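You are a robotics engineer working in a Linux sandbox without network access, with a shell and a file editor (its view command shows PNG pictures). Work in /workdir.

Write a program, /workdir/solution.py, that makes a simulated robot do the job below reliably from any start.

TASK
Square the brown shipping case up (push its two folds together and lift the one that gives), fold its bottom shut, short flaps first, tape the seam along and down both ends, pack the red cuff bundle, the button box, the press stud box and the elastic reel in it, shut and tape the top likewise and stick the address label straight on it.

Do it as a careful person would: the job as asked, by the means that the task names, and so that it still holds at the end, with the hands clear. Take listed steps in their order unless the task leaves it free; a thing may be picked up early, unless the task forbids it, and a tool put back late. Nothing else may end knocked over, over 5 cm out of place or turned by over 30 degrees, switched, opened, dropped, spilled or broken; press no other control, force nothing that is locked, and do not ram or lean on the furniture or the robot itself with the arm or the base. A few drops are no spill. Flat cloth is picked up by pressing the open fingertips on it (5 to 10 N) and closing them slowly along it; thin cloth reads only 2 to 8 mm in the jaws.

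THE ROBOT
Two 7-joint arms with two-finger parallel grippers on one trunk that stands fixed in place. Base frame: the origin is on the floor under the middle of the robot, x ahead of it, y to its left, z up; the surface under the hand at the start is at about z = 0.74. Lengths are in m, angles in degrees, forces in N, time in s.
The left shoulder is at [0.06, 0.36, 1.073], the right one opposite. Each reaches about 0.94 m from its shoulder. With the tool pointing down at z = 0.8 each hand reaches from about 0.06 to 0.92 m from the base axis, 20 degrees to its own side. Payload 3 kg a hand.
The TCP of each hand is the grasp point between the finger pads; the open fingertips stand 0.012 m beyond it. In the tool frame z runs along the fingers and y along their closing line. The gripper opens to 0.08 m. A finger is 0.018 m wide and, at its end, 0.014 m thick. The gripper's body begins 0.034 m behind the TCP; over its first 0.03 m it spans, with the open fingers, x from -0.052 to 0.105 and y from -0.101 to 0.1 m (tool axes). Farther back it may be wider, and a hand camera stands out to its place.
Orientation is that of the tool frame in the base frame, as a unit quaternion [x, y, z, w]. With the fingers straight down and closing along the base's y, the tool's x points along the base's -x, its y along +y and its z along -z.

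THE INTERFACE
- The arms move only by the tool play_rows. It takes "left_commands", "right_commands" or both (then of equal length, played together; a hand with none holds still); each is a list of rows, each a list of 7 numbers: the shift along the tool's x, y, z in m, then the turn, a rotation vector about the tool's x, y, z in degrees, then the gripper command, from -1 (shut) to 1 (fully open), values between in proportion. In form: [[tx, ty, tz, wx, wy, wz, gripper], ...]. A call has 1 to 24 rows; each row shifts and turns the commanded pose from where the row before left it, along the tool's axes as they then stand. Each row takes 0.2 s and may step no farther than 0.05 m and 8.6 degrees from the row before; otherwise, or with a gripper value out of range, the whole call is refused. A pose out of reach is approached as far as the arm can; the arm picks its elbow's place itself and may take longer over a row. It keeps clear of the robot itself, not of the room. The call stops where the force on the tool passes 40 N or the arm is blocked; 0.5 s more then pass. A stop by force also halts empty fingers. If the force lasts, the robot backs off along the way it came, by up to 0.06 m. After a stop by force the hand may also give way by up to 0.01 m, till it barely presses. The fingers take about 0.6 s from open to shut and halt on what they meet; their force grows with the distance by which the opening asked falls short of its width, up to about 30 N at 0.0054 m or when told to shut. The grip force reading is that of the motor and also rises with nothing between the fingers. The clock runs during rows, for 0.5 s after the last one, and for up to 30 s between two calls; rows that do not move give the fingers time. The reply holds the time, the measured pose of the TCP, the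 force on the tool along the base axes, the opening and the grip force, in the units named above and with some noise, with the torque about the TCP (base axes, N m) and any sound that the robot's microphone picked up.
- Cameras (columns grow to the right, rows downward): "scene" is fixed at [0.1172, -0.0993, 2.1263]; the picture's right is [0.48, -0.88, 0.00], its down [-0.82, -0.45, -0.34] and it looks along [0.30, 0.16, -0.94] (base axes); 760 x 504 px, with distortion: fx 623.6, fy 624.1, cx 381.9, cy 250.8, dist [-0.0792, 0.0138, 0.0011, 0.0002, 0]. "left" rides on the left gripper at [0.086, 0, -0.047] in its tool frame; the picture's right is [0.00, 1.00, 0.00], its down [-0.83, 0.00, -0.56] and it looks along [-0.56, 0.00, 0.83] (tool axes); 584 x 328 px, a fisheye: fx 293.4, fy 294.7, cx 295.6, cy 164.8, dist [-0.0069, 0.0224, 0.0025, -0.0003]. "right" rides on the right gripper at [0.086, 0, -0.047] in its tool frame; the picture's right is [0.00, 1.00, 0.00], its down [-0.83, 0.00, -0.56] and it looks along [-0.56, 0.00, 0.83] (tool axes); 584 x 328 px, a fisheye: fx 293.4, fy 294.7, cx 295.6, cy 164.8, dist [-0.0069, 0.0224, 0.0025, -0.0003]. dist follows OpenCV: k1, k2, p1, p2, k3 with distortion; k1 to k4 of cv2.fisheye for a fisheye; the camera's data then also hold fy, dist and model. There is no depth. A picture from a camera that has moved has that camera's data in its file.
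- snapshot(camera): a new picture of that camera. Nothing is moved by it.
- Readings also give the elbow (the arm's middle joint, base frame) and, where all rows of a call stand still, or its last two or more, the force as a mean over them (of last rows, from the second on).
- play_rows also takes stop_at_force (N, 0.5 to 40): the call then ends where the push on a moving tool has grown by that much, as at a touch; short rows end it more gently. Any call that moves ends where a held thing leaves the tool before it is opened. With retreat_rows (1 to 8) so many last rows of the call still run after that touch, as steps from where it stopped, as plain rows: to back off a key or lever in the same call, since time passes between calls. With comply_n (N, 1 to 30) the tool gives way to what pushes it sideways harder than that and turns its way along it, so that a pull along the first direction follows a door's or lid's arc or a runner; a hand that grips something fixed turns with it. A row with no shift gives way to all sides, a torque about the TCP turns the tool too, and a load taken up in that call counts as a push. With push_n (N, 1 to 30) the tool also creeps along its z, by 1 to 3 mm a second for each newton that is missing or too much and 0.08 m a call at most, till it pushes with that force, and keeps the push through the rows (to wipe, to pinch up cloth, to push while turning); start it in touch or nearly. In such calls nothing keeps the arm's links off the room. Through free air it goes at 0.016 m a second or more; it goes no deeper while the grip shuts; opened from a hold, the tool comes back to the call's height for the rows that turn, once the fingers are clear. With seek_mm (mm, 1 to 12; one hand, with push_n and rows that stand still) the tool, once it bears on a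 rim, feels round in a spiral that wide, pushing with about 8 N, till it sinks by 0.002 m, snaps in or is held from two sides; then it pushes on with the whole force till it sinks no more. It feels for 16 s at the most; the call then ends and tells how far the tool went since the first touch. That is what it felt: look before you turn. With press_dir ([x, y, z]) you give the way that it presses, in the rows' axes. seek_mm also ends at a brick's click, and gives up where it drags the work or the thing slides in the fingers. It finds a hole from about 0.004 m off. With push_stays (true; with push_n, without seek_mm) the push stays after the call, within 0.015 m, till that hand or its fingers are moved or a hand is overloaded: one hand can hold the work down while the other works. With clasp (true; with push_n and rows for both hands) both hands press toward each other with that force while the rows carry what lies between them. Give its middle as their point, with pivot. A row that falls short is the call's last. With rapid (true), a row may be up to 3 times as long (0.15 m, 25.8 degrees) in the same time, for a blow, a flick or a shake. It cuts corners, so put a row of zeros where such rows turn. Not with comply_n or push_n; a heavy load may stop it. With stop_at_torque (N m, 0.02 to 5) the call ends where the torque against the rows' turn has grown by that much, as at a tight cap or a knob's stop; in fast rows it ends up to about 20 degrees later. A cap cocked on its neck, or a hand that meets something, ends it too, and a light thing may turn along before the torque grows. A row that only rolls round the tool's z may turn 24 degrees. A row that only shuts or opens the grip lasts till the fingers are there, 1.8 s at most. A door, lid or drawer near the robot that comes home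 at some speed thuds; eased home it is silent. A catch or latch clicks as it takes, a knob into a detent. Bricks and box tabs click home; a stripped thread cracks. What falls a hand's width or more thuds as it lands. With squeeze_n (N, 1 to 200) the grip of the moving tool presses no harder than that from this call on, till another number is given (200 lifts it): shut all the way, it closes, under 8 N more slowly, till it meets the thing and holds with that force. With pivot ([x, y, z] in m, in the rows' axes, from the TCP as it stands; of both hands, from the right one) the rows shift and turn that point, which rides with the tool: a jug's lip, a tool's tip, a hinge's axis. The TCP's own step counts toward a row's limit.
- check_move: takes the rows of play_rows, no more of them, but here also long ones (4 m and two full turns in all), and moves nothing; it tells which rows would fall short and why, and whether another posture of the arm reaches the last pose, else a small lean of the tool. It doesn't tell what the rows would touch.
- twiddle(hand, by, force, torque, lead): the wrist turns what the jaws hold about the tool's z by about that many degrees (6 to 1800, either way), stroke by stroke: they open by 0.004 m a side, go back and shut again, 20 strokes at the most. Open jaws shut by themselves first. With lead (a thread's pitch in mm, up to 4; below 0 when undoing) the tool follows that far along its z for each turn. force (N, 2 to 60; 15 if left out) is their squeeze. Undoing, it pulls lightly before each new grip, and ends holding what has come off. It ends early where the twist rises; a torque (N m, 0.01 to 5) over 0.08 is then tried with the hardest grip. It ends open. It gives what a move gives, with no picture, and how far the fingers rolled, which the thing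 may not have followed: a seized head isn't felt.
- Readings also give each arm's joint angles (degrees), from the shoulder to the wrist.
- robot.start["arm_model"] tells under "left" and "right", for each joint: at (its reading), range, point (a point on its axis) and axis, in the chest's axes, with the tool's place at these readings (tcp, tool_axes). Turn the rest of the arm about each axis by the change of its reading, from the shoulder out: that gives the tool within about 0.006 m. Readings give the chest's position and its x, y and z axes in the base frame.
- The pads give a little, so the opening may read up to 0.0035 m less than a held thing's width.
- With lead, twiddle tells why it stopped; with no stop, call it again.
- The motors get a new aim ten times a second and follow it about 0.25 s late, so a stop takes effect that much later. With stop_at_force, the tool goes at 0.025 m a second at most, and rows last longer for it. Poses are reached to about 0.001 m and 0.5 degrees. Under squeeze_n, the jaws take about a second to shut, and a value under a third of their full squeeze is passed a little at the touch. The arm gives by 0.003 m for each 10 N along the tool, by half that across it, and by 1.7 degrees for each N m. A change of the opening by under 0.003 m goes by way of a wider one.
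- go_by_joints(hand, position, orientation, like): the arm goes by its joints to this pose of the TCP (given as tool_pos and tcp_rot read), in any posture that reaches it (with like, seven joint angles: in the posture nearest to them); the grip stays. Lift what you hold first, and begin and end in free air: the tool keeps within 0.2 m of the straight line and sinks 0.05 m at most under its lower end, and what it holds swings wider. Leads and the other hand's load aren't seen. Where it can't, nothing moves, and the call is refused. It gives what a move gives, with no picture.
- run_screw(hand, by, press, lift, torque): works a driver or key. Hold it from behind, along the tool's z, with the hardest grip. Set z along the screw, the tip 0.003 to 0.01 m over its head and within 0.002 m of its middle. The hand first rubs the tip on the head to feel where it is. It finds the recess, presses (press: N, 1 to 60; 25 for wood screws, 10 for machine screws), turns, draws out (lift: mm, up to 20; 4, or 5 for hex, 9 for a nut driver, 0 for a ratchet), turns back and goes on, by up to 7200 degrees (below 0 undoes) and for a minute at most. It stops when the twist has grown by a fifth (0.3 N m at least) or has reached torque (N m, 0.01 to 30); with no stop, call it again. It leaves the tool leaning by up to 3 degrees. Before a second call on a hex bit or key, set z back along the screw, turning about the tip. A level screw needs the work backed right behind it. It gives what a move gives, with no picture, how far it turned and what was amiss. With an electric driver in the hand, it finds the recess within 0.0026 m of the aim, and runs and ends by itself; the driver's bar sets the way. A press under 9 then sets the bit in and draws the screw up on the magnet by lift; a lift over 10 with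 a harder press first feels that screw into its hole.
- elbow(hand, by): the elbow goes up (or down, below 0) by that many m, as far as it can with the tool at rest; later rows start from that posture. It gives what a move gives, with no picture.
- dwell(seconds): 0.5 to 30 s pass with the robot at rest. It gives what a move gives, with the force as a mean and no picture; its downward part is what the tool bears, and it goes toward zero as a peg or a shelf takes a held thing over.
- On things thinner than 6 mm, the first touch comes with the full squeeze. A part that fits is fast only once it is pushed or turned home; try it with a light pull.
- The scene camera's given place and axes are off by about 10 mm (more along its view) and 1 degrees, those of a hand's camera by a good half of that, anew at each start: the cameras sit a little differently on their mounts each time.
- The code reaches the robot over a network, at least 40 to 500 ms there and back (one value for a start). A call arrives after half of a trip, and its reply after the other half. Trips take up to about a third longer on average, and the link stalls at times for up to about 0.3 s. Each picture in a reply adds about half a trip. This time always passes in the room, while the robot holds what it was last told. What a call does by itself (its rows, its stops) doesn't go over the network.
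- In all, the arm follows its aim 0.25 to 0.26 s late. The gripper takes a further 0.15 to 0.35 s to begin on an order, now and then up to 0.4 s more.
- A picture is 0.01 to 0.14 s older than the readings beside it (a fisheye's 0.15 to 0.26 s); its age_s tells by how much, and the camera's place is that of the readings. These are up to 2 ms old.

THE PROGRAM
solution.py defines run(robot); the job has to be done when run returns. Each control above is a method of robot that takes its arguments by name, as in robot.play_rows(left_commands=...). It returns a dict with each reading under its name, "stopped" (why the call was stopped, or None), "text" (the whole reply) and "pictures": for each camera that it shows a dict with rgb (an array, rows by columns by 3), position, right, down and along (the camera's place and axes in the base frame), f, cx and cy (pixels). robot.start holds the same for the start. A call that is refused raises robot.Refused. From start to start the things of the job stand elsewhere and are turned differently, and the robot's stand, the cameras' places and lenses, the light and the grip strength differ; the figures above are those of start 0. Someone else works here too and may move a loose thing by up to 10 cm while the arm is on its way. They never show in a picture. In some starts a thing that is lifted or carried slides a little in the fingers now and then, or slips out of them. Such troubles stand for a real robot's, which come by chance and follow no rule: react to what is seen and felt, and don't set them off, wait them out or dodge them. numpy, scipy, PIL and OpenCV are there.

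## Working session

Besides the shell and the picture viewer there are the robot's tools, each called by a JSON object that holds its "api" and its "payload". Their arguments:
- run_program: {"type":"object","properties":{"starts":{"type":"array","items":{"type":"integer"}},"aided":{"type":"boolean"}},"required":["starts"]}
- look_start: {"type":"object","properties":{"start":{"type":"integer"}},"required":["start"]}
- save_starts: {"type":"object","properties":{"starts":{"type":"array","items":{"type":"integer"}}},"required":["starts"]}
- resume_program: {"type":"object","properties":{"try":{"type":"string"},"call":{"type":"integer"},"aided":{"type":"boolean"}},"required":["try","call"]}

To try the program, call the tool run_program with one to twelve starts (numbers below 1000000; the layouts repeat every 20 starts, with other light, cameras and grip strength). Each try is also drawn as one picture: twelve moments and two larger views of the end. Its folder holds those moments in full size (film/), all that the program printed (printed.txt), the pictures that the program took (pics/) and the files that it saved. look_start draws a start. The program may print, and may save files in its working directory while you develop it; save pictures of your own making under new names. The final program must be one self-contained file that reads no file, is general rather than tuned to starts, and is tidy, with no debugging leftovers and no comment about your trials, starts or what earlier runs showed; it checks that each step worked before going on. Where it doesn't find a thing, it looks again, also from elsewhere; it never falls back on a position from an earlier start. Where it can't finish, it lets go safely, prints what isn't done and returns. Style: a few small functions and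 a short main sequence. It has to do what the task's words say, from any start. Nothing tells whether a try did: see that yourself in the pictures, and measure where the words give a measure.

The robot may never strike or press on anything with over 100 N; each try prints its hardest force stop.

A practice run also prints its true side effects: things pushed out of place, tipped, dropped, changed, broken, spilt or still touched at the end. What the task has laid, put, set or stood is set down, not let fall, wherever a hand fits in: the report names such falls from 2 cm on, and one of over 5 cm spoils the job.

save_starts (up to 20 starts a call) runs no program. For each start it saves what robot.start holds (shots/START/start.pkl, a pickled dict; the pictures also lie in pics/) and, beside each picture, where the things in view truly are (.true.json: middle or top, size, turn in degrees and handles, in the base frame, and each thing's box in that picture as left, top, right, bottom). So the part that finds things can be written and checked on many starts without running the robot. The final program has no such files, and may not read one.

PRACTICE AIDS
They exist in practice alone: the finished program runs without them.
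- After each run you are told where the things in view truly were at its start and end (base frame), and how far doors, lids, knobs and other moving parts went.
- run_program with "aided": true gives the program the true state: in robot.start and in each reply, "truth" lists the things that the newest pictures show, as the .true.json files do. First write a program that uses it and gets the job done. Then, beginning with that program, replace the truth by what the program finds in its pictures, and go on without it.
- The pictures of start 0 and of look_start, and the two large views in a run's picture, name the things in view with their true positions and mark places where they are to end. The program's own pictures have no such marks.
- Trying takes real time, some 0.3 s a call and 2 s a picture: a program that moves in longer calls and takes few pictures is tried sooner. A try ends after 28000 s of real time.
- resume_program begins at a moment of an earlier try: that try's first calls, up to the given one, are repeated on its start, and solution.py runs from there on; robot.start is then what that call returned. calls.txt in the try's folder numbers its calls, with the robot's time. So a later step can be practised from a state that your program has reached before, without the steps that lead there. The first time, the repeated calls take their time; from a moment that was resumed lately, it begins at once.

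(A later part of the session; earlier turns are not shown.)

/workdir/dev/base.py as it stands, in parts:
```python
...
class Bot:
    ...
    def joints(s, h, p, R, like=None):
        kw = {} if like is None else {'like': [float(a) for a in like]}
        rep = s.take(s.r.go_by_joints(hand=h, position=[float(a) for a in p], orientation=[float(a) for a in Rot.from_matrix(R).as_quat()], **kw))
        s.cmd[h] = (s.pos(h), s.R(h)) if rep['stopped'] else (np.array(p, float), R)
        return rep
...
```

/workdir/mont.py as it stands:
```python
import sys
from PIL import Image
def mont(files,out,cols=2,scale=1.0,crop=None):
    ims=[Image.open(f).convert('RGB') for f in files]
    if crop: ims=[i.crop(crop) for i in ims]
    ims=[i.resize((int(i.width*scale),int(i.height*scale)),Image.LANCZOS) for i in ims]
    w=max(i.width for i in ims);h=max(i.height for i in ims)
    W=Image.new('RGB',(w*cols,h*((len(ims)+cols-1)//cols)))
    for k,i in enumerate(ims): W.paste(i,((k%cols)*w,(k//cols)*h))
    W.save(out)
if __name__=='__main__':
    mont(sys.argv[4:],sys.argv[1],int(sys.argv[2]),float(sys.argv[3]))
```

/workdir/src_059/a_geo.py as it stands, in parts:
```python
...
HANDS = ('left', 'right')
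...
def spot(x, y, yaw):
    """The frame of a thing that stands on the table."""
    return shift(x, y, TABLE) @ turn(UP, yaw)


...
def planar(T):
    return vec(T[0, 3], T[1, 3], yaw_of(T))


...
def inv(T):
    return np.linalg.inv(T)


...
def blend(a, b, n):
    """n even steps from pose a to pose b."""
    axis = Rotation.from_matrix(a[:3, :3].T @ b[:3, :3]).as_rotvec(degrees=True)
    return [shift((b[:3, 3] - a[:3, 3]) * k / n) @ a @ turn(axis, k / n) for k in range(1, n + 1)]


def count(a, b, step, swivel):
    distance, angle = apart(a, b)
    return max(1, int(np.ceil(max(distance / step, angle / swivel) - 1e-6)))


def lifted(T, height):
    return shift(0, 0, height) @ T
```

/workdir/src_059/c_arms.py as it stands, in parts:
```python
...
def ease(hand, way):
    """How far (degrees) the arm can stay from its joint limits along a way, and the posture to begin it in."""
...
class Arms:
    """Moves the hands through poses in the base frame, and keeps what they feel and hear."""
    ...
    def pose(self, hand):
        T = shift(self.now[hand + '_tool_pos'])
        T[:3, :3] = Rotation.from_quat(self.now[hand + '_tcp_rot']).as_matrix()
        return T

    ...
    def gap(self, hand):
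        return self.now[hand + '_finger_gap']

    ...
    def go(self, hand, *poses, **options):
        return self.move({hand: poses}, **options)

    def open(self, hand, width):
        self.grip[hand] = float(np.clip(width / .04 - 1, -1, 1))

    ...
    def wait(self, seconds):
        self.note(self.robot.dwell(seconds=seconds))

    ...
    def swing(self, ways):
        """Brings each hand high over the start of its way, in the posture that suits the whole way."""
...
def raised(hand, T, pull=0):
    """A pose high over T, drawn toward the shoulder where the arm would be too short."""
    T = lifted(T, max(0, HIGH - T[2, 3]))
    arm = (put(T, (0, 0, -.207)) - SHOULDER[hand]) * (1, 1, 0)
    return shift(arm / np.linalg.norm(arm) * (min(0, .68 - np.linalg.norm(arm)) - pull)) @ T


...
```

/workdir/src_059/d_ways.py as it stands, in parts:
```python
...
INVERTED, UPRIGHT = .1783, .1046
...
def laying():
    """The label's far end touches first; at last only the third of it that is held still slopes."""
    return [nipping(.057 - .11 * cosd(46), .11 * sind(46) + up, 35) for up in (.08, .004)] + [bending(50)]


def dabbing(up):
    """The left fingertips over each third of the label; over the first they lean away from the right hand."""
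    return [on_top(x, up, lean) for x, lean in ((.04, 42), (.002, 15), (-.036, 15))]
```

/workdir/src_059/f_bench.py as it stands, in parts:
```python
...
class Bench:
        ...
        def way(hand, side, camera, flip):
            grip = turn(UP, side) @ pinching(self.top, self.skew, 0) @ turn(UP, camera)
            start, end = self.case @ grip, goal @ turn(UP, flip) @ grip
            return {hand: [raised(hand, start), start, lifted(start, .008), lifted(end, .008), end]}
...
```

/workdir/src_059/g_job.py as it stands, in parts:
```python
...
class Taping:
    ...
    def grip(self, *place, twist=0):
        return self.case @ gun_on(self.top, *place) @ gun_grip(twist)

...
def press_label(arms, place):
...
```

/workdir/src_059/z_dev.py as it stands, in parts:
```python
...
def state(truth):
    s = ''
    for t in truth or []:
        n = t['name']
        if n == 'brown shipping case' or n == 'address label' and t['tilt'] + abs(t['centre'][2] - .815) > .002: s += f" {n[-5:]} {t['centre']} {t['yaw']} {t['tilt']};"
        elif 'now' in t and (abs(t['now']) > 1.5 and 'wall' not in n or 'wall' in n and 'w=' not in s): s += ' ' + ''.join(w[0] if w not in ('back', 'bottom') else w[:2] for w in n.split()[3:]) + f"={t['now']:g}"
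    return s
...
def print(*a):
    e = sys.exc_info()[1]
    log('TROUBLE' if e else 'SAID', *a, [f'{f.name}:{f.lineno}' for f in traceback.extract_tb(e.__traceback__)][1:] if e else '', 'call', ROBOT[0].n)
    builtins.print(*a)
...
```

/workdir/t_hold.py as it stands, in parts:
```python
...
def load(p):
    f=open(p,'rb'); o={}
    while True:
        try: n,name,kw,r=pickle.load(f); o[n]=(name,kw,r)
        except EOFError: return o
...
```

View /workdir/runs/060_start173/film.png

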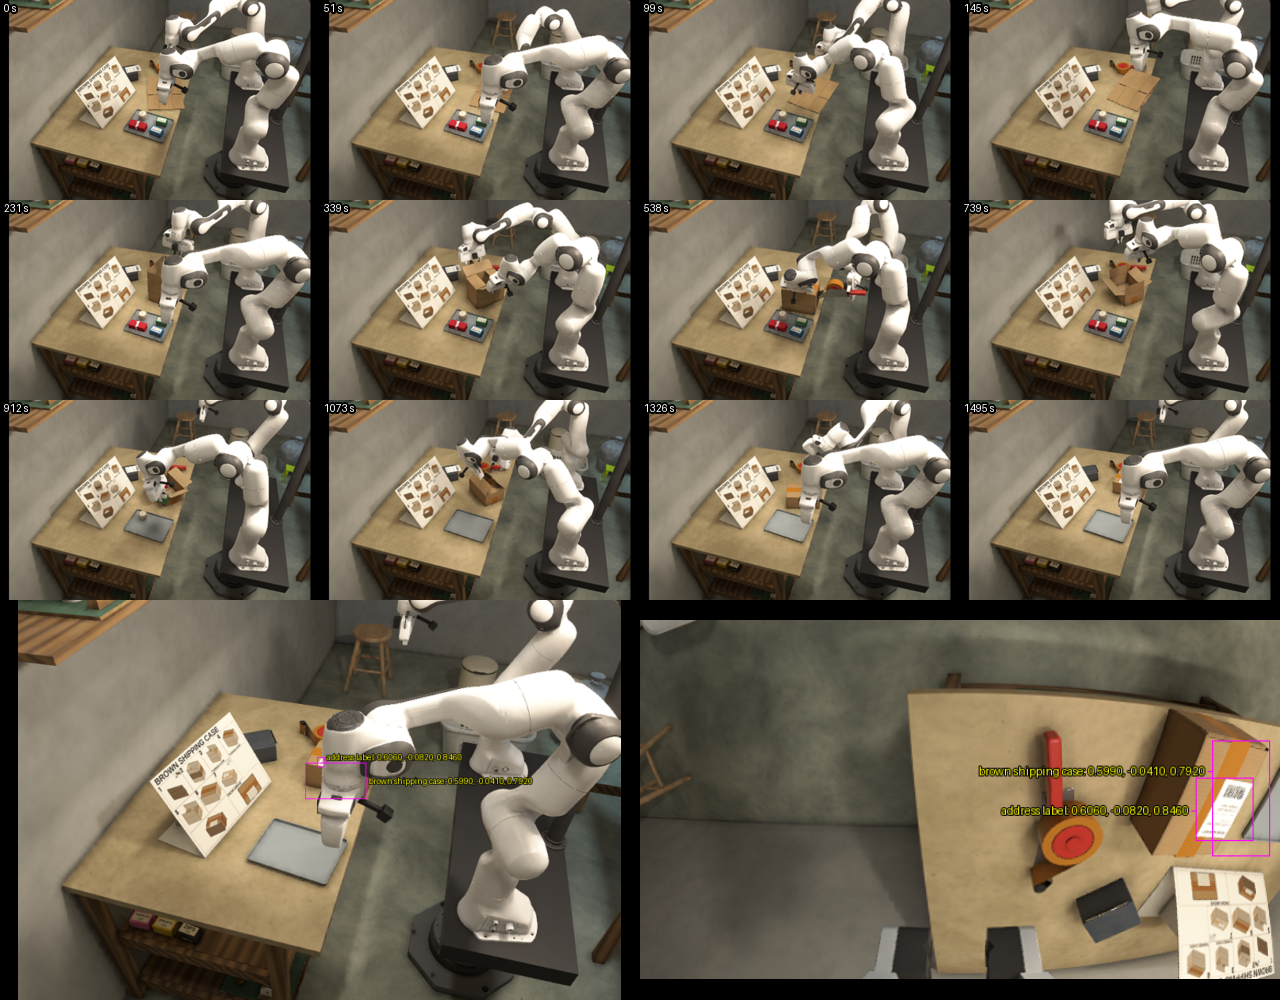

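```bash
cd /workdir; P=runs/060_start173/pics; python mont.py /tmp/m.png 2 1 $P/622_left.png $P/623_right.png $P/653_left.png $P/654_right.png $P/677_left.png $P/678_right.png; for n in 610_left 611_right 622_left 623_right 653_left 654_right 677_left 678_right; do echo $n $(cut -c1-140 $P/$n.json); done; ./mock '(13,)' | fold -w 220; sed -n 1,200p t_mock.py
```

```text
610_left {"position": [0.7224, 0.2097, 1.1431], "right": [0.9673, -0.2536, 0.0002], "down": [-0.1822, -0.6946, 0.696], "along": [-0.1764, -0.6732, -0
611_right {"position": [0.6379, -0.24, 1.1424], "right": [-0.9672, 0.254, -0.0022], "down": [0.1798, 0.6908, 0.7003], "along": [0.1794, 0.677, -0.7138
622_left {"position": [0.6132, 0.2476, 1.1435], "right": [1.0, 0.0003, 0.0003], "down": [0.0001, -0.7167, 0.6973], "along": [0.0004, -0.6973, -0.7167
623_right {"position": [0.614, -0.2078, 1.1425], "right": [-1.0, -0.0002, 0.0006], "down": [0.0003, 0.7158, 0.6984], "along": [-0.0006, 0.6984, -0.715
653_left {"position": [0.6142, 0.2468, 1.143], "right": [1.0, -0.0027, -0.0031], "down": [0.0003, -0.7164, 0.6976], "along": [-0.0041, -0.6976, -0.71
654_right {"position": [0.6147, -0.208, 1.1428], "right": [-1.0, 0.0053, -0.003], "down": [0.0017, 0.7189, 0.6951], "along": [0.0059, 0.695, -0.7189],
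677_left {"position": [0.5926, 0.1084, 1.1437], "right": [1.0, -0.0, -0.0012], "down": [0.0008, -0.7195, 0.6945], "along": [-0.0008, -0.6945, -0.7195
678_right {"position": [0.5941, -0.3466, 1.1425], "right": [-1.0, 0.0009, 0.0007], "down": [0.0012, 0.7163, 0.6978], "along": [0.0001, 0.6978, -0.7163
13 | rais (0.57,-0.02,-105)1 <> (0.57,-0.02,-105)10 (0.57,-0.04,-105)14 (0.61,-0.06,-105)12 | fold (0.61,-0.02,45)11 | tape (0.61,0.06,-180)7 | turn (0.61,-0.10,-15)8 | open (0.61,-0.06,-45)7 | tape (0.69,-0.02,165)8 | l
abe (0.61,0.02,15)10 t 1159 calls 450
"""kinematic mock: checks python errors + planner on saved layouts"""
import sys,os,pickle,glob
src=''.join(open(f).read() for f in sorted(glob.glob('/workdir/src/*.py')) if 'z_dev' not in f)
exec(src); np.set_printoptions(precision=3,suppress=True,linewidth=170)
LAY=pickle.load(open('/workdir/layouts.pkl','rb')); out=[]
def log(*a): pass
WHY=2
class Fake:
    class Refused(Exception): pass
    def __init__(s):
        s.T={h:parked(h) for h in HANDS}; s.t=0; s.n=0; s.start=s.rep()
    def rep(s,stopped=None):
        e=elbow_room({h:[s.T[h]] for h in HANDS})
        if e<-.03:
            f=sys._getframe(); N=[]
            while f: N.append(f.f_code.co_name); f=f.f_back
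            out.append(f'ARMS{e*1000:.0f}:'+N[-2][:6])
        d=dict(text='heard: rip, snap',stopped=stopped,t=s.t); s.n+=1
        for h in HANDS: d.update({h+'_tool_pos':s.T[h][:3,3],h+'_tcp_rot':Rotation.from_matrix(s.T[h][:3,:3]).as_quat(),h+'_force':[0,0,0],h+'_finger_gap':.044 if h=='left' else .022 if STEP[0]=='tape' else .003})
        return d
    def play_rows(s,**k):
        for h in HANDS:
            R=k.get(h+'_commands',[]); assert len(R)<=24
            for r in R:
                assert np.linalg.norm(r[:3])<=.05 and np.linalg.norm(r[3:6])<=8.6,r
                s.T[h]=s.T[h]@shift(r[:3])@turn(vec(*r[3:6]),1)
                watch(s)
                if not len(postures(h,s.T[h])): out.append(f'UNREACH {h} '+sys._getframe(2).f_code.co_name+sys._getframe(3).f_code.co_name)
            if R: n=len(R)
        s.t+=.2*n+.8; return s.rep()
    def dwell(s,seconds): s.t+=seconds; return s.rep()
    def go_by_joints(s,hand,position,orientation,like):
        s.T[hand]=shift(position); s.T[hand][:3,:3]=Rotation.from_quat(orientation).as_matrix(); s.t+=3; watch(s); return s.rep()
def check(good,what):
    if not good and ('room' in what or 'reach' in what): raise Trouble(what)
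Arms.look=lambda s,*h:[0]*len(h)
def fit(views,tint,solids,x,steps,slack=0): return x,1
def fit_edges(views,b,x,steps): return x,1
LABEL.least=2
Bench.still_there=lambda s,t,v:s.place[t]
Bench.confirm=lambda s,t,*h:s.place.setdefault(t,None)
LASTBEST=[]
def best(o,ob,b=best):
    w,s=b(o,ob); LASTBEST[:]=[w,s,o,ob]
    if not isinstance(w,np.ndarray) and s<3: report()
    return w,s
def best_spot(*a,f=best_spot):
    try: return f(*a)
    finally: report()
def report():
    w,s,o,ob=LASTBEST
    out.append((f'({w[0,3]:.2f},{w[1,3]:.2f},{yaw_of(w):.0f})' if isinstance(w,np.ndarray) else str(w))+f'{s:.0f}')
    if s<WHY and w is not None:
        _,cost,moves,load=next(x for x in o if x[0] is w)
        names=['body']*3+[t.name[-4:] for t,_ in BULK if t in BENCH.place]
        if len(names)!=len(ob): names=['?']*len(ob)
        T=[(600*room([p],load),'load/'+n) for p,n in zip(ob,names)]+[(600*room([p],*balls(m)),f'h{i}/'+n) for p,n in zip(ob,names) for i,m in enumerate(moves)]
        T+=[(600*elbow_room(m),f'elbow{i}') for i,m in enumerate(moves)]+[(ease(h,[raised(h,y[0]),*y])[0],f'ease{i}{h[0]}') for i,m in enumerate(moves) for h,y in m.items()]
        out.append('<'+' '.join(f'{n}:{v:.0f}' for v,n in sorted(T)[:3] if v<8)+'>')
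def swing(self,ways,f=Arms.swing):
    for h,w in ways.items():
        m=ease(h,[raised(h,w[0]),*w])[0]
        if m<4: out.append(f'[{h[0]}{m:.0f} {sys._getframe(1).f_code.co_name}]')
    f(self,ways)
Arms.swing=swing
NEAR={}
def watch(s):
    step=STEP[0]; held={'tape':('right',[GUN]),'pack':('left',[TRAY,*ITEMS]),'label':('right',[LABEL])}.get(step,('',[]))
    for h in HANDS:
        c,r=balls({h:[s.T[h]]})
        for n,p in OBS:
            if h==held[0] and n in held[1]: continue
            key=(h[0],getattr(n,'name',n)[-4:]); d=room([p],c,r)
            if n=='table' : d=room([p],c[2:],r[2:])
            if d<NEAR.get(key,(.004,))[0]:
                f=sys._getframe(); N=[]
                while f: N.append(f'{f.f_code.co_name[:7]}:{f.f_lineno}') if f.f_code.co_name not in ('watch','play_rows','move','go','by','go_by_joints') else 0; f=f.f_back
                NEAR[key]=(d,N[0])
STEP=[0]
def dense(solids): return np.vstack([*solids, edge_points(solids)[0].reshape(-1,3)])
def case_near(tag,pts,lim=.025):
    for n,p in OBS:
        if n=='table': continue
        d=room([p],pts)
        if d<lim: out.append(f"CASE {tag} {getattr(n,'name',n)[-4:]} {d*1000:.0f}")
def rolling_spy(bench,f=square_case):
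    sq=bench.case@inv(sheared(np.eye(4),bench.skew)); sk=bench.skew; start=lying(FLAT0[0],sk)
    P=[]
    for share,fr in zip(np.linspace(0,1,19),[start,*blend(start,bench.case,18)]):
        S=dense(case_solids(fr,INVERTED,sk,0,0)); P.append(S+(0,0,(share>0)*(TABLE+.016-S[:,2].min())))
    case_near('roll',np.vstack(P),.014)
    case_near('sweep',np.vstack([dense(case_solids(sheared(sq,a),INVERTED,a,0,0)) for a in range(int(sk),137,4)]))
    f(bench)
STEPS[1]=(STEPS[1][0],rolling_spy); rolling_spy.__name__='square'
FLAT0=[0]
def stand_case(bench,f=stand_case):
    FLAT0[0]=bench.place[FLAT]; bench.skew=17; f(bench)
def wrap(name):
    f=getattr(Bench,name)
    def g(self,goal):
        hand_from=self.case; go=Arms.go; ends=[]
        if name=='carry_by_walls': F=[fr@turn(UP,90) for fr in self.route(*(sides(fr,LONG)['left'] for fr in (self.case,goal)))]; f(self,goal)
        else: a=self.case; f(self,goal); F=blend(a,self.case,16)
        case_near(name[-4:],np.vstack([dense(self.outline(lifted(fr,.005))) for fr in F]),.01)
    setattr(Bench,name,g)
wrap('carry_by_walls'); wrap('carry_by_flap')
def errand(tag,bench,poses):
    c,r=balls({'h':[T for a,b in zip(poses,poses[1:]) for T in blend(a,b,4)]})
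    d=room([ConvexHull(s).equations for s in bench.outline(bench.case)],c,r)
    if d<.02: out.append(f'ERRAND {tag} {d*1000:.0f}')
def take_gun(bench,later,f=take_gun):
    errand('gun',bench,[lifted(gun_handle(bench),.2),gun_handle(bench)]); f(bench,later)
def peel_label(bench,f=peel_label):
    errand('label',bench,[bench.place[LABEL]@T for T in peeling()]); f(bench)
def pick(bench,item,f=pick):
    T=f(bench,item); errand(item.name[-4:],bench,[lifted(T,.2),T]); return T
for k in eval(sys.argv[1]):
    F,e=LAY[k]; r=Fake(); BENCH=b=Bench(Arms(r)); b.edge=e; b.place={t:F[t.name] for t in b.sought}; out.clear()
    OBS=[(t,ConvexHull(put(b.place[t],s)).equations) for t,s in BULK]+[('body',ConvexHull(s).equations) for s in BODY]+[('table',ConvexHull(brick((e,1.2),(-.7,.7),(0,TABLE))).equations)]
    for i,(name,step,*a) in enumerate(STEPS):
        n=len(out); STEP[0]=step.__name__; NEAR.clear()
        try: step(b,*a)
        except Exception as ex: import traceback; out.append(f'CRASH {ex!r} {traceback.extract_tb(ex.__traceback__)[1:][-2:]}'); break
        if step is pack: out[n:]=[o for o in out[n:] if o[0] in '[UE']; OBS=[o for o in OBS if o[0] is not a[0]]
        out+=[f'NEAR {h} {t} {d*1000:.0f} {w}' for (h,t),(d,w) in NEAR.items()]
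        if len(out)>n: out.insert(n,'| '+step.__name__[:4])
    print(k,*out,f't {r.t:.0f} calls {r.n}',flush=True)
```

View /tmp/m.png

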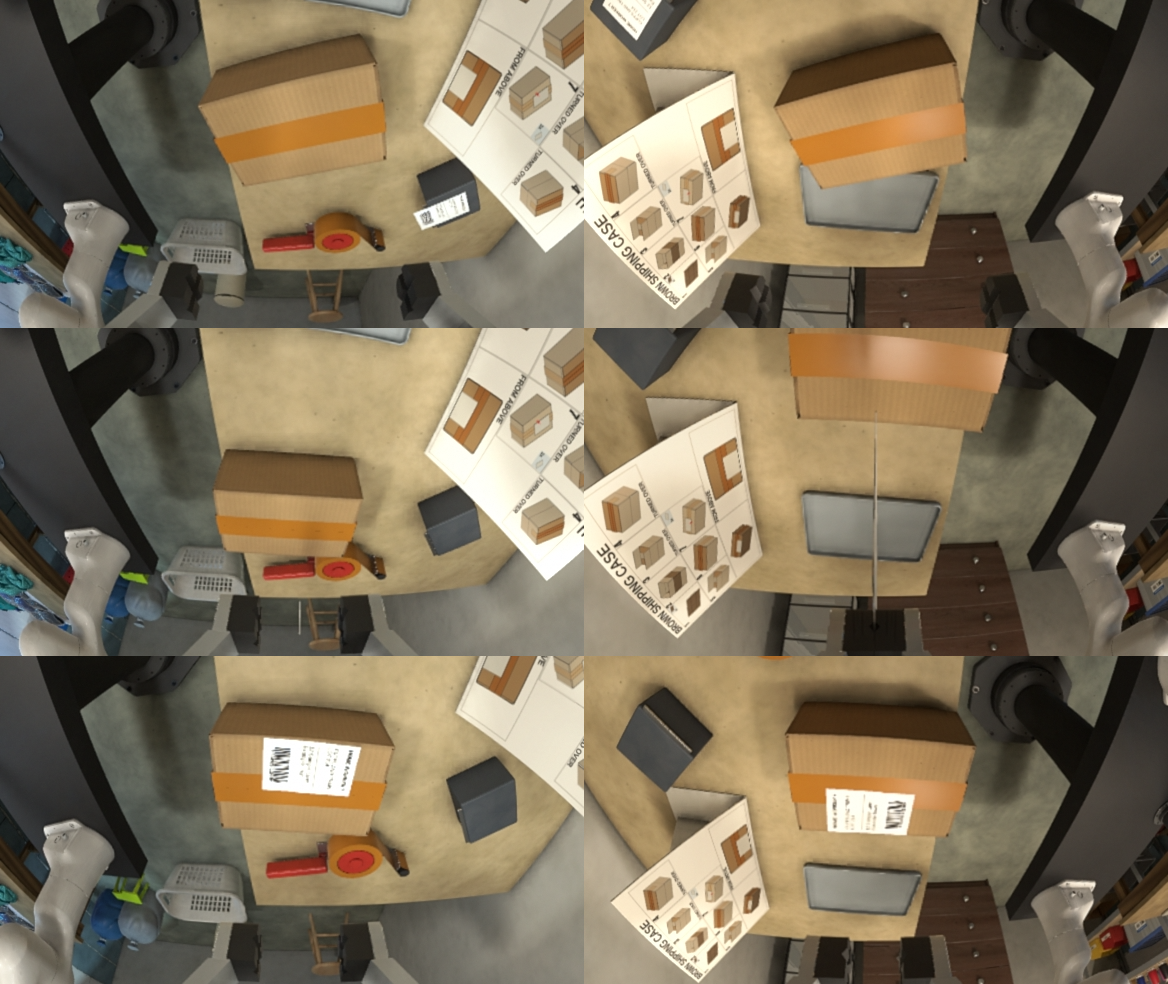

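```bash
cd /workdir; cat > dev/x_press.py <<'E'
def run(robot):
    robot = Spy(robot, 586); ROBOT[:] = [robot]; a = Arms(robot); a.grip['right'] = -1.
    place = lifted(spot(*planar(a.pose('right') @ inv(laying()[-1]))), UPRIGHT)
    def tell(tag, pics=()):
        n = a.now; log(tag, *[f"{h} {np.round(n[h + '_tool_pos'], 3)} q{np.round(n[h + '_joint angles'])} e{np.round(n[h + '_elbow'], 2)} F{n[h + '_force']}" for h in HANDS])
        for c in pics: robot.snapshot(camera=c)
    log('place', planar(place)); tell('start', ('scene', 'left', 'right'))
    a.open('left', .03); way = [place @ T for T in dabbing(0)]
    log('like', ease('left', [raised('left', way[0]), *way]))
    a.swing({'left': way}); tell('swung', ('scene', 'left'))
    over = place @ dabbing(.045)[0]
    try:
        for k, T in enumerate(blend(a.aim['left'], over, count(a.aim['left'], over, .03, 8))):
            a.go('left', T, step=.03); tell(f'row {k}', ('scene',) if k > 4 else ())
    except Trouble as e: log(repr(e), a.now['text']); tell('stop', ('scene', 'left', 'right'))
E
./mk add=dev/x_press.py; grep -h "by_joints.* l \|press_label" runs/059_start161/trace.txt | tail -12 | cut -c1-150; python - <<'E'
import pickle,numpy as np
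for r in ('059_start161','059_start163','059_start169','059_start171'):
    f=open(f'runs/{r}/joints.pkl','rb'); L=[]
    while True:
        try: L.append(pickle.load(f))
        except EOFError: break
    k=max(i for i,(n,name,kw,rep) in enumerate(L) if rep['right_finger_gap']<.001 and name=='go_by_joints')
    print(r)
    for n,name,kw,rep in L[k-1:k+3]: print(' ',n,name,np.round(kw.get('like',0)),np.round(rep['left_joint angles']),rep['left_tool_pos'],np.round(rep['right_joint angles']))
E
```

```text
1948 lines
578 1228s press:546<press_label:1750 l [0.59  0.075 0.859] F[ 1.2 -0.2  1.3] T0.04 g0.0297 m61
579 1229s press:552<press_label:1750 l [0.59  0.075 0.859] F[-2.7  1.5  6.6] T0.04 g0.0297 m61
580 1230s press:552<press_label:1750 l [0.59  0.075 0.859] F[-4.1  1.7  9.3] T0.04 g0.0297 m61
581 1232s press_label:1755<label:1717 l [0.59  0.075 0.904] F[-0.1 -0.5  0.7] T0.01 g0.0298 m62
582 1233s press_label:1749<label:1717 l [0.554 0.065 0.904] F[-0.4 -0.4 -0.7] T0.01 g0.0298 m62
584 1237s press:546<press_label:1750 l [0.554 0.064 0.86 ] F[ 0.  -0.3 -0.3] T0.04 g0.0298 m62
585 1238s press:552<press_label:1750 l [0.554 0.065 0.86 ] F[-2.5  1.3  6.3] T0.02 g0.0297 m62
586 1240s press:552<press_label:1750 l [0.554 0.064 0.859] F[-3.   1.4  6.6] T0.07 g0.0297 m62
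587 1241s press:552<press_label:1750 l [0.554 0.064 0.859] F[-3.1  2.4  9. ] T0.06 g0.0297 m62
588 1242s press_label:1755<label:1717 l [0.554 0.064 0.904] F[-0.8 -0.2 -1.1] T0.04 g0.0298 m62
590 1248s by_joints:568<swing:582 l [0.595 0.173 1.11 ] F[-0.2 -0.6  0.1] T0.02 g0.0298 m61
596 1258s by_joints:568<swing:582 l [0.45 0.52 1.14] F[-0.5  0.1 -0.1] T0.02 g0.0298 m40
059_start161
  564 play_rows 0 [-19. -25.  -3. 134.  -1.  71. -21.] [0.4497, 0.52, 1.1395] [  10.   32.   31.  117. -104.   27.   22.]
  565 go_by_joints [  21.   27.   -4.   76.   24.  113. -146.] [  18.   26.   -1.   77.   23.  112. -146.] [0.5711, 0.1066, 1.1092] [  10.   32.   31.  117. -104.   27.   22.]
  566 play_rows 0 [  18.   50.   -0.   67.   22.   99. -150.] [0.6324, 0.0856, 0.9048] [  10.   32.   31.  117. -103.   27.   22.]
  567 dwell 0 [  19.   50.   -0.   67.   22.   99. -150.] [0.6321, 0.0859, 0.9047] [  10.   32.   31.  117. -103.   27.   22.]
059_start163
  577 play_rows 0 [-19. -24.  -3. 134.  -2.  71. -21.] [0.4502, 0.5199, 1.1398] [   8.   33.   34.  116. -103.   28.   20.]
  578 go_by_joints [   9.   27.   12.   77.   19.  111. -143.] [   8.   27.   13.   77.   18.  111. -142.] [0.5705, 0.107, 1.11] [   8.   33.   34.  116. -103.   28.   20.]
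  579 play_rows 0 [  10.   52.   13.   66.   13.   98. -146.] [0.6349, 0.0854, 0.9031] [   8.   33.   34.  116. -103.   28.   20.]
  580 dwell 0 [  10.   52.   13.   66.   13.   98. -146.] [0.6352, 0.0856, 0.9033] [   8.   33.   34.  116. -103.   28.   20.]
059_start169
  549 play_rows 0 [-18. -24.  -3. 134.  -1.  71. -21.] [0.4503, 0.5198, 1.1403] [ 21.  30.  22. 115. -99.  24.  22.]
  550 go_by_joints [  16.   27.   -0.   76.   22.  113. -146.] [  15.   27.    2.   76.   22.  113. -146.] [0.5752, 0.1192, 1.1106] [ 21.  30.  22. 115. -99.  24.  22.]
  551 play_rows 0 [  16.   47.    2.   73.   20.   97. -152.] [0.6243, 0.1049, 0.9052] [ 21.  30.  22. 115. -99.  24.  22.]
  552 dwell 0 [  16.   47.    2.   73.   20.   96. -152.] [0.6243, 0.1049, 0.9045] [ 21.  30.  22. 115. -99.  24.  22.]
059_start171
  549 play_rows 0 [-18. -25.  -4. 134.  -2.  71. -21.] [0.4506, 0.5189, 1.1398] [  52.   20.  -18.  127. -119.    9.   48.]
  550 go_by_joints [  23.   26.    2.   78.   26.  109. -139.] [  21.   26.    5.   78.   25.  108. -138.] [0.5403, 0.032, 1.1102] [  52.   20.  -18.  127. -119.    9.   48.]
  551 play_rows 0 [  22.   49.    4.   70.   23.   95. -144.] [0.596, 0.0047, 0.9052] [  51.   20.  -18.  126. -119.    9.   48.]
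  552 dwell 0 [  22.   49.    4.   70.   23.   94. -144.] [0.5962, 0.0051, 0.9052] [  51.   20.  -18.  126. -119.    9.   48.]
```

{"api": "resume_program", "payload": {"try": "060_start173", "call": 586, "aided": true}}

```text
start 173: the program ran to its end; ended at 1380 s after 17 calls; force stops 0; side effects: parcel label is still touched; picture: runs/061_start173/film.png
truly, at the start (base frame, m): brown shipping case middle [0.603, -0.003, 0.742], turned -72.0 degrees; red cuff bundle middle [0.703, 0.307, 0.762], turned -95.0 degrees; brown shipping case inside top [0.56, -0.017, 0.818], turned -72.0 degrees; button box middle [0.576, 0.323, 0.762], turned -11.0 degrees; press stud box middle [0.565, 0.238, 0.764], turned -3.0 degrees; elastic reel middle [0.699, 0.22, 0.766], turned -97.0 degrees; address label middle [0.916, -0.2, 0.815], turned -56.0 degrees; brown shipping case back wall middle [0.648, -0.146, 0.751], turned to 178.0 degrees (shut 90.0, open 0.0); brown shipping case back bottom flap middle [0.564, -0.173, 0.751], turned to 0.0 degrees (shut 90.0, open 0.0); brown shipping case front bottom flap middle [0.518, -0.03, 0.742], turned to 0.0 degrees (shut 90.0, open 0.0); brown shipping case back top flap middle [0.733, -0.119, 0.751], turned to 0.0 degrees (shut 90.0, open 0.0); brown shipping case left wall middle [0.592, 0.03, 0.748], turned to 2.0 degrees (shut 90.0, open 0.0); brown shipping case left bottom flap middle [0.511, 0.004, 0.748], turned to 0.0 degrees (shut 90.0, open 0.0); brown shipping case front top flap middle [0.688, 0.024, 0.742], turned to 0.0 degrees (shut 90.0, open 0.0); grey trims tray middle [0.64, 0.272, 0.748], turned -97.0 degrees; brown shipping case left top flap middle [0.673, 0.056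, 0.748], turned to 0.0 degrees (shut 90.0, open 0.0)
truly, at the end (base frame, m): brown shipping case middle [0.595, 0.095, 0.792], turned 15.0 degrees; brown shipping case inside top [0.615, 0.021, 0.748], turned 15.0 degrees; address label middle [0.617, 0.06, 0.859], turned -75.0 degrees; brown shipping case front top flap middle [0.605, 0.058, 0.843], turned to 90.2 degrees (shut 90.0, open 0.0); brown shipping case left top flap middle [0.544, 0.002, 0.839], turned to 89.9 degrees (shut 90.0, open 0.0); brown shipping case right top flap middle [0.686, 0.04, 0.839], turned to 89.9 degrees (shut 90.0, open 0.0); brown shipping case back top flap middle [0.625, -0.016, 0.843], turned to 89.9 degrees (shut 90.0, open 0.0); brown shipping case left wall middle [0.507, -0.008, 0.792], turned to 89.9 degrees (shut 90.0, open 0.0); brown shipping case right wall middle [0.723, 0.05, 0.792], turned to 89.9 degrees (shut 90.0, open 0.0); brown shipping case back wall middle [0.635, -0.053, 0.793], turned to 90.1 degrees (shut 90.0, open 0.0); grey trims tray middle [0.64, 0.272, 0.748], turned -97.0 degrees; shipping case leaflet middle [0.97, 0.157, 0.873], turned -100.0 degrees; label feeder middle [0.937, -0.185, 0.777], turned -56.0 degrees; red tape gun middle [0.673, -0.35, 0.769], turned 10.0 degrees
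truly, parts that move: brown shipping case back wall turns from 90 (shut) to 0 (open) degrees: 178 at the start, 45 to 178 on the way, 90.1 at the end; brown shipping case back bottom flap turns from 90 (shut) to 0 (open) degrees: 0 at the start, -103.4 to 90.3 on the way, 90 at the end; brown shipping case front bottom flap turns from 90 (shut) to 0 (open) degrees: 0 at the start, -105 to 90.3 on the way, 90 at the end; brown shipping case back top flap turns from 90 (shut) to 0 (open) degrees: 0 at the start, -116 to 90.3 on the way, 89.9 at the end; brown shipping case left wall turns from 90 (shut) to 0 (open) degrees: 2 at the start, 2 to 135 on the way, 89.9 at the end; brown shipping case left bottom flap turns from 90 (shut) to 0 (open) degrees: 0 at the start, 0 to 140.1 on the way, 89.7 at the end; brown shipping case front top flap turns from 90 (shut) to 0 (open) degrees: 0 at the start, -114.6 to 90.3 on the way, 90.2 at the end; brown shipping case left top flap turns from 90 (shut) to 0 (open) degrees: 0 at the start, -111.3 to 136.4 on the way, 89.9 at the end
```

```bash
cd /workdir; cat runs/061_start173/log.txt | cut -c1-260; cat runs/061_start173/calls.txt | tail -22 | tr '\n' ';'; ls runs/061_start173/pics | grep png | tr '\n' ' '
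```

```text
place [ 0.6077  0.0565 15.1659]
start left [0.45 0.52 1.14] q[-18. -24.  -4. 133.  -2.  71. -21.] e[0.   0.35 1.4 ] F[-0.5, 0.0, 0.0] right [0.568 0.046 0.874] q[ 65.  34. -34. 114. -90.  -1.  27.] e[ 0.2  -0.17  1.3 ] F[-0.5, -0.4, 7.8]
like (np.float64(15.078483544207783), array([  11.5177,   26.6308,    8.8819,   76.9832,   20.5687,  111.014 , -142.6629]))
swung left [0.568 0.099 1.11 ] q[  10.   27.   11.   77.   20.  111. -142.] e[0.27 0.31 1.32] F[-0.7, 0.0, 0.0] right [0.568 0.046 0.874] q[ 65.  34. -34. 114. -90.  -1.  27.] e[ 0.2  -0.17  1.3 ] F[1.2, -0.6, 7.0]
row 0 left [0.578 0.095 1.084] q[  12.   29.    8.   76.   20.  109. -143.] e[0.28 0.3  1.31] F[-0.4, 0.8, -0.3] right [0.568 0.046 0.874] q[ 65.  34. -34. 114. -90.  -1.  27.] e[ 0.2  -0.17  1.3 ] F[0.4, -0.4, 7.3]
row 1 left [0.588 0.092 1.06 ] q[  12.   32.    8.   75.   20.  107. -144.] e[0.29 0.3  1.3 ] F[0.8, 0.1, 0.5] right [0.568 0.046 0.874] q[ 65.  34. -34. 114. -90.  -1.  27.] e[ 0.2  -0.17  1.3 ] F[0.1, -2.0, 7.3]
row 2 left [0.6   0.089 1.034] q[  12.   36.    8.   74.   19.  106. -144.] e[0.3  0.29 1.28] F[0.4, -0.3, 0.3] right [0.568 0.046 0.874] q[ 65.  34. -34. 114. -90.  -1.  27.] e[ 0.2  -0.17  1.3 ] F[1.2, -0.2, 6.7]
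row 3 left [0.611 0.084 1.007] q[  13.   40.    9.   71.   18.  104. -145.] e[0.32 0.29 1.27] F[-0.2, 0.4, -0.5] right [0.568 0.046 0.874] q[ 65.  34. -34. 114. -90.  -1.  27.] e[ 0.2  -0.17  1.3 ] F[1.2, -0.8, 6.5]
row 4 left [0.622 0.08  0.981] q[  13.   43.    9.   68.   18.  103. -145.] e[0.32 0.28 1.25] F[-0.6, -0.2, 0.1] right [0.568 0.046 0.874] q[ 65.  34. -34. 114. -90.  -1.  27.] e[ 0.2  -0.17  1.3 ] F[0.4, -0.8, 5.9]
row 5 left [0.632 0.077 0.956] q[  13.   48.    9.   65.   17.  103. -145.] e[0.34 0.28 1.23] F[0.5, -0.1, -0.2] right [0.568 0.046 0.874] q[ 65.  34. -34. 114. -90.  -1.  27.] e[ 0.2  -0.17  1.3 ] F[0.0, -2.6, 6.1]
row 6 left [0.643 0.073 0.931] q[  14.   52.    9.   60.   17.  102. -145.] e[0.35 0.28 1.2 ] F[0.1, 0.2, 0.4] right [0.568 0.046 0.874] q[ 65.  34. -34. 114. -90.  -1.  27.] e[ 0.2  -0.17  1.3 ] F[-0.1, -1.1, 6.6]
row 7 left [0.654 0.07  0.905] q[  14.   58.    9.   55.   16.  103. -145.] e[0.36 0.28 1.17] F[0.4, 0.6, -0.7] right [0.568 0.046 0.874] q[ 65.  34. -34. 114. -90.  -1.  27.] e[ 0.2  -0.17  1.3 ] F[-0.8, -1.5, 7.9]
582 1350.0 s snapshot;583 1351.9 s play_rows;584 1356.0 s go_by_joints;585 1357.8 s play_rows;586 1363.4 s play_rows;587 1363.7 s snapshot;588 1364.1 s snapshot;589 1364.6 s snapshot;590 1368.6 s go_by_joints;591 1368.9 s snapshot;592 1369.3 s snapshot;593 1371.2 s play_rows;594 1372.2 s play_rows;595 1373.3 s play_rows;596 1374.5 s play_rows;597 1375.6 s play_rows;598 1376.8 s play_rows;599 1377.0 s snapshot;600 1378.2 s play_rows;601 1378.5 s snapshot;602 1379.6 s play_rows;603 1379.9 s snapshot;647_scene.png 648_left.png 649_right.png 651_scene.png 652_left.png 659_scene.png 661_scene.png 663_scene.png 
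```

```bash
cd /workdir; cat > dev/x_press.py <<'E'
def run(robot):
    robot = Spy(robot, 586); ROBOT[:] = [robot]; a = Arms(robot); a.grip['right'] = -1.
    place = lifted(spot(*planar(a.pose('right') @ inv(laying()[-1]))), UPRIGHT)
    def tell(tag, pics=()):
        n = a.now; log(tag, *[f"{h} {np.round(n[h + '_tool_pos'], 3)} q{np.round(n[h + '_joint angles'])} F{n[h + '_force']} g{a.gap(h)}" for h in HANDS])
        for c in pics: robot.snapshot(camera=c)
    try: press_label(a, place); tell('done', ('scene',))
    except Trouble as e: log(repr(e), a.now['text']); tell('stop', ('scene', 'left', 'right'))
E
./mk add=dev/x_press.py; P=runs/061_start173/pics; python mont.py /tmp/m.png 2 1 $P/647_scene.png $P/663_scene.png $P/649_right.png $P/652_left.png; for r in 059_start161 059_start163 059_start169 059_start171 059_start160 059_start165; do grep "lay_label" runs/$r/trace.txt | tail -1 | cut -c1-130; done
```

```text
1941 lines
564 1197s lay_label:1742<label:1716 r [0.548 0.063 0.873] F[ 2.4 -0.6  6. ] T0.26 g0.0002 m57
577 1233s lay_label:1742<label:1716 r [0.549 0.062 0.87 ] F[0.7 1.  2.4] T0.10 g0.0005 m58
549 1314s lay_label:1742<label:1716 r [0.54  0.081 0.874] F[ 0.2 -2.4 11. ] T0.29 g0.0004 m57
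549 1315s lay_label:1742<label:1716 r [ 0.512 -0.018  0.875] F[ 1.2 -2.1  9. ] T0.28 g0.0004 m42
612 1322s lay_label:1742<label:1716 r [0.539 0.101 0.87 ] F[2.  0.6 2. ] T0.11 g0.0003 m38
564 1314s lay_label:1742<label:1716 r [ 0.501 -0.031  0.874] F[0.7 0.7 8.2] T0.26 g0.0003 m42
```

{"api": "resume_program", "payload": {"try": "060_start173", "call": 586, "aided": true}}

```text
start 173: the program ran to its end; ended at 1414 s after 24 calls; force stops 0; side effects: none; picture: runs/062_start173/film.png
truly, at the start (base frame, m): brown shipping case middle [0.603, -0.003, 0.742], turned -72.0 degrees; red cuff bundle middle [0.703, 0.307, 0.762], turned -95.0 degrees; brown shipping case inside top [0.56, -0.017, 0.818], turned -72.0 degrees; button box middle [0.576, 0.323, 0.762], turned -11.0 degrees; press stud box middle [0.565, 0.238, 0.764], turned -3.0 degrees; elastic reel middle [0.699, 0.22, 0.766], turned -97.0 degrees; address label middle [0.916, -0.2, 0.815], turned -56.0 degrees; brown shipping case back wall middle [0.648, -0.146, 0.751], turned to 178.0 degrees (shut 90.0, open 0.0); brown shipping case back bottom flap middle [0.564, -0.173, 0.751], turned to 0.0 degrees (shut 90.0, open 0.0); brown shipping case front bottom flap middle [0.518, -0.03, 0.742], turned to 0.0 degrees (shut 90.0, open 0.0); brown shipping case back top flap middle [0.733, -0.119, 0.751], turned to 0.0 degrees (shut 90.0, open 0.0); brown shipping case left wall middle [0.592, 0.03, 0.748], turned to 2.0 degrees (shut 90.0, open 0.0); brown shipping case left bottom flap middle [0.511, 0.004, 0.748], turned to 0.0 degrees (shut 90.0, open 0.0); brown shipping case front top flap middle [0.688, 0.024, 0.742], turned to 0.0 degrees (shut 90.0, open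 0.0); grey trims tray middle [0.64, 0.272, 0.748], turned -97.0 degrees; brown shipping case left top flap middle [0.673, 0.056, 0.748], turned to 0.0 degrees (shut 90.0, open 0.0)
truly, at the end (base frame, m): brown shipping case middle [0.595, 0.095, 0.792], turned 15.0 degrees; address label middle [0.611, 0.058, 0.845], turned -75.0 degrees; brown shipping case front top flap middle [0.605, 0.058, 0.843], turned to 90.2 degrees (shut 90.0, open 0.0); brown shipping case left top flap middle [0.544, 0.002, 0.839], turned to 89.9 degrees (shut 90.0, open 0.0); brown shipping case back top flap middle [0.625, -0.017, 0.843], turned to 89.8 degrees (shut 90.0, open 0.0); brown shipping case right top flap middle [0.686, 0.04, 0.839], turned to 89.9 degrees (shut 90.0, open 0.0); brown shipping case left wall middle [0.507, -0.008, 0.792], turned to 89.9 degrees (shut 90.0, open 0.0); brown shipping case back wall middle [0.635, -0.053, 0.792], turned to 90.1 degrees (shut 90.0, open 0.0); brown shipping case right wall middle [0.723, 0.05, 0.792], turned to 89.9 degrees (shut 90.0, open 0.0); grey trims tray middle [0.64, 0.272, 0.748], turned -97.0 degrees; shipping case leaflet middle [0.97, 0.157, 0.873], turned -100.0 degrees; red tape gun middle [0.673, -0.35, 0.769], turned 10.0 degrees
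truly, parts that move: brown shipping case back wall turns from 90 (shut) to 0 (open) degrees: 178 at the start, 90.1 to 178 on the way, 90.1 at the end; brown shipping case back bottom flap turns from 90 (shut) to 0 (open) degrees: 0 at the start, 0 to 0 on the way, 0 at the end; brown shipping case front bottom flap turns from 90 (shut) to 0 (open) degrees: 0 at the start, 0 to 0 on the way, 0 at the end; brown shipping case back top flap turns from 90 (shut) to 0 (open) degrees: 0 at the start, 0 to 90 on the way, 89.8 at the end; brown shipping case left wall turns from 90 (shut) to 0 (open) degrees: 2 at the start, 2 to 89.9 on the way, 89.9 at the end; brown shipping case left bottom flap turns from 90 (shut) to 0 (open) degrees: 0 at the start, 0 to 0 on the way, 0 at the end; brown shipping case front top flap turns from 90 (shut) to 0 (open) degrees: 0 at the start, 0 to 90.2 on the way, 90.2 at the end; brown shipping case left top flap turns from 90 (shut) to 0 (open) degrees: 0 at the start, 0 to 89.9 on the way, 89.9 at the end
```

View /tmp/m.png

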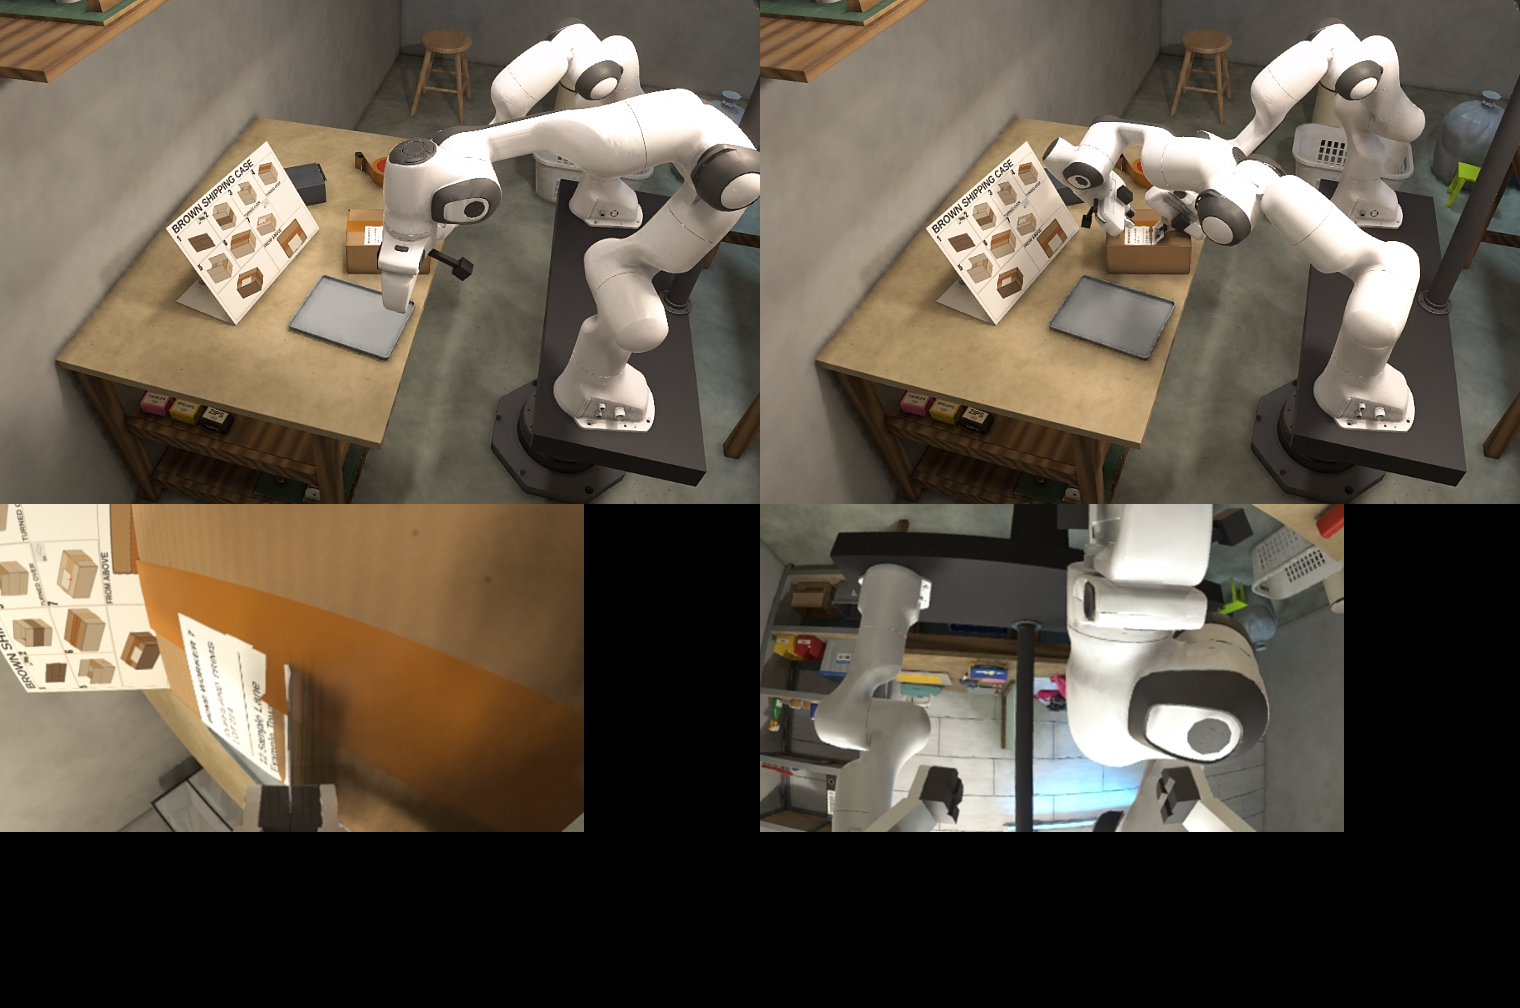

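```bash
cd /workdir; ./show 062_start173 587 596 200; cat > dev/x_press.py <<'E'
def run(robot):
    robot = Spy(robot, 588); ROBOT[:] = [robot]; a = Arms(robot); a.grip['right'] = -1.
    log(robot.start['text']); log(state(robot.start.get('truth')))
    for c in ('scene', 'left', 'right'): log(c, state(robot.snapshot(camera=c).get('truth')))
    a.wait(1); log(a.now['text'])
E
./mk add=dev/x_press.py
```

```text
587 1367s by_joints:568 l [.568 .098 1.11 ] F[ .5 -.1 .2] T.06 g.08 m39
588 1370s press_label:1749 l [.654 .068 .905] F[-.5 -.4 .6] T.03 g.0302 m16
589 1371s wait:536 l [.654 .068 .905] F[ .3 -.2 -.6] T.02 g.0302 m16 r [.568 .046 .874] F[ .2 -.6 7. ] T.23 g.0003 m32
590 1374s press:546 l [.655 .07 .861] F[-.9 -.7 -.4] T.03 g.0302 m15
591 1376s press:552 l [.655 .069 .86 ] F[-1.9 .4 5.5] T.08 g.0304 m15
592 1377s press:552 l [.655 .069 .86 ] F[-2.9 1.6 7.9] T.06 g.0304 m15
593 1380s jaws:525 r [.568 .046 .874] F[-.4 . . ] T.04 g.0084 m32
594 1384s press_label:1753 r [.527 .035 .871] F[ .1 .4 -.5] T.04 g.0084 m35
595 1386s rise:561 r [.531 .035 1.105] F[-.7 -.3 .4] T.04 g.0084 m46
596 1390s by_joints:568 r [ .45 -.52 1.14] F[-.1 -.3 .2] T.03 g.0084 m40
1938 lines
```

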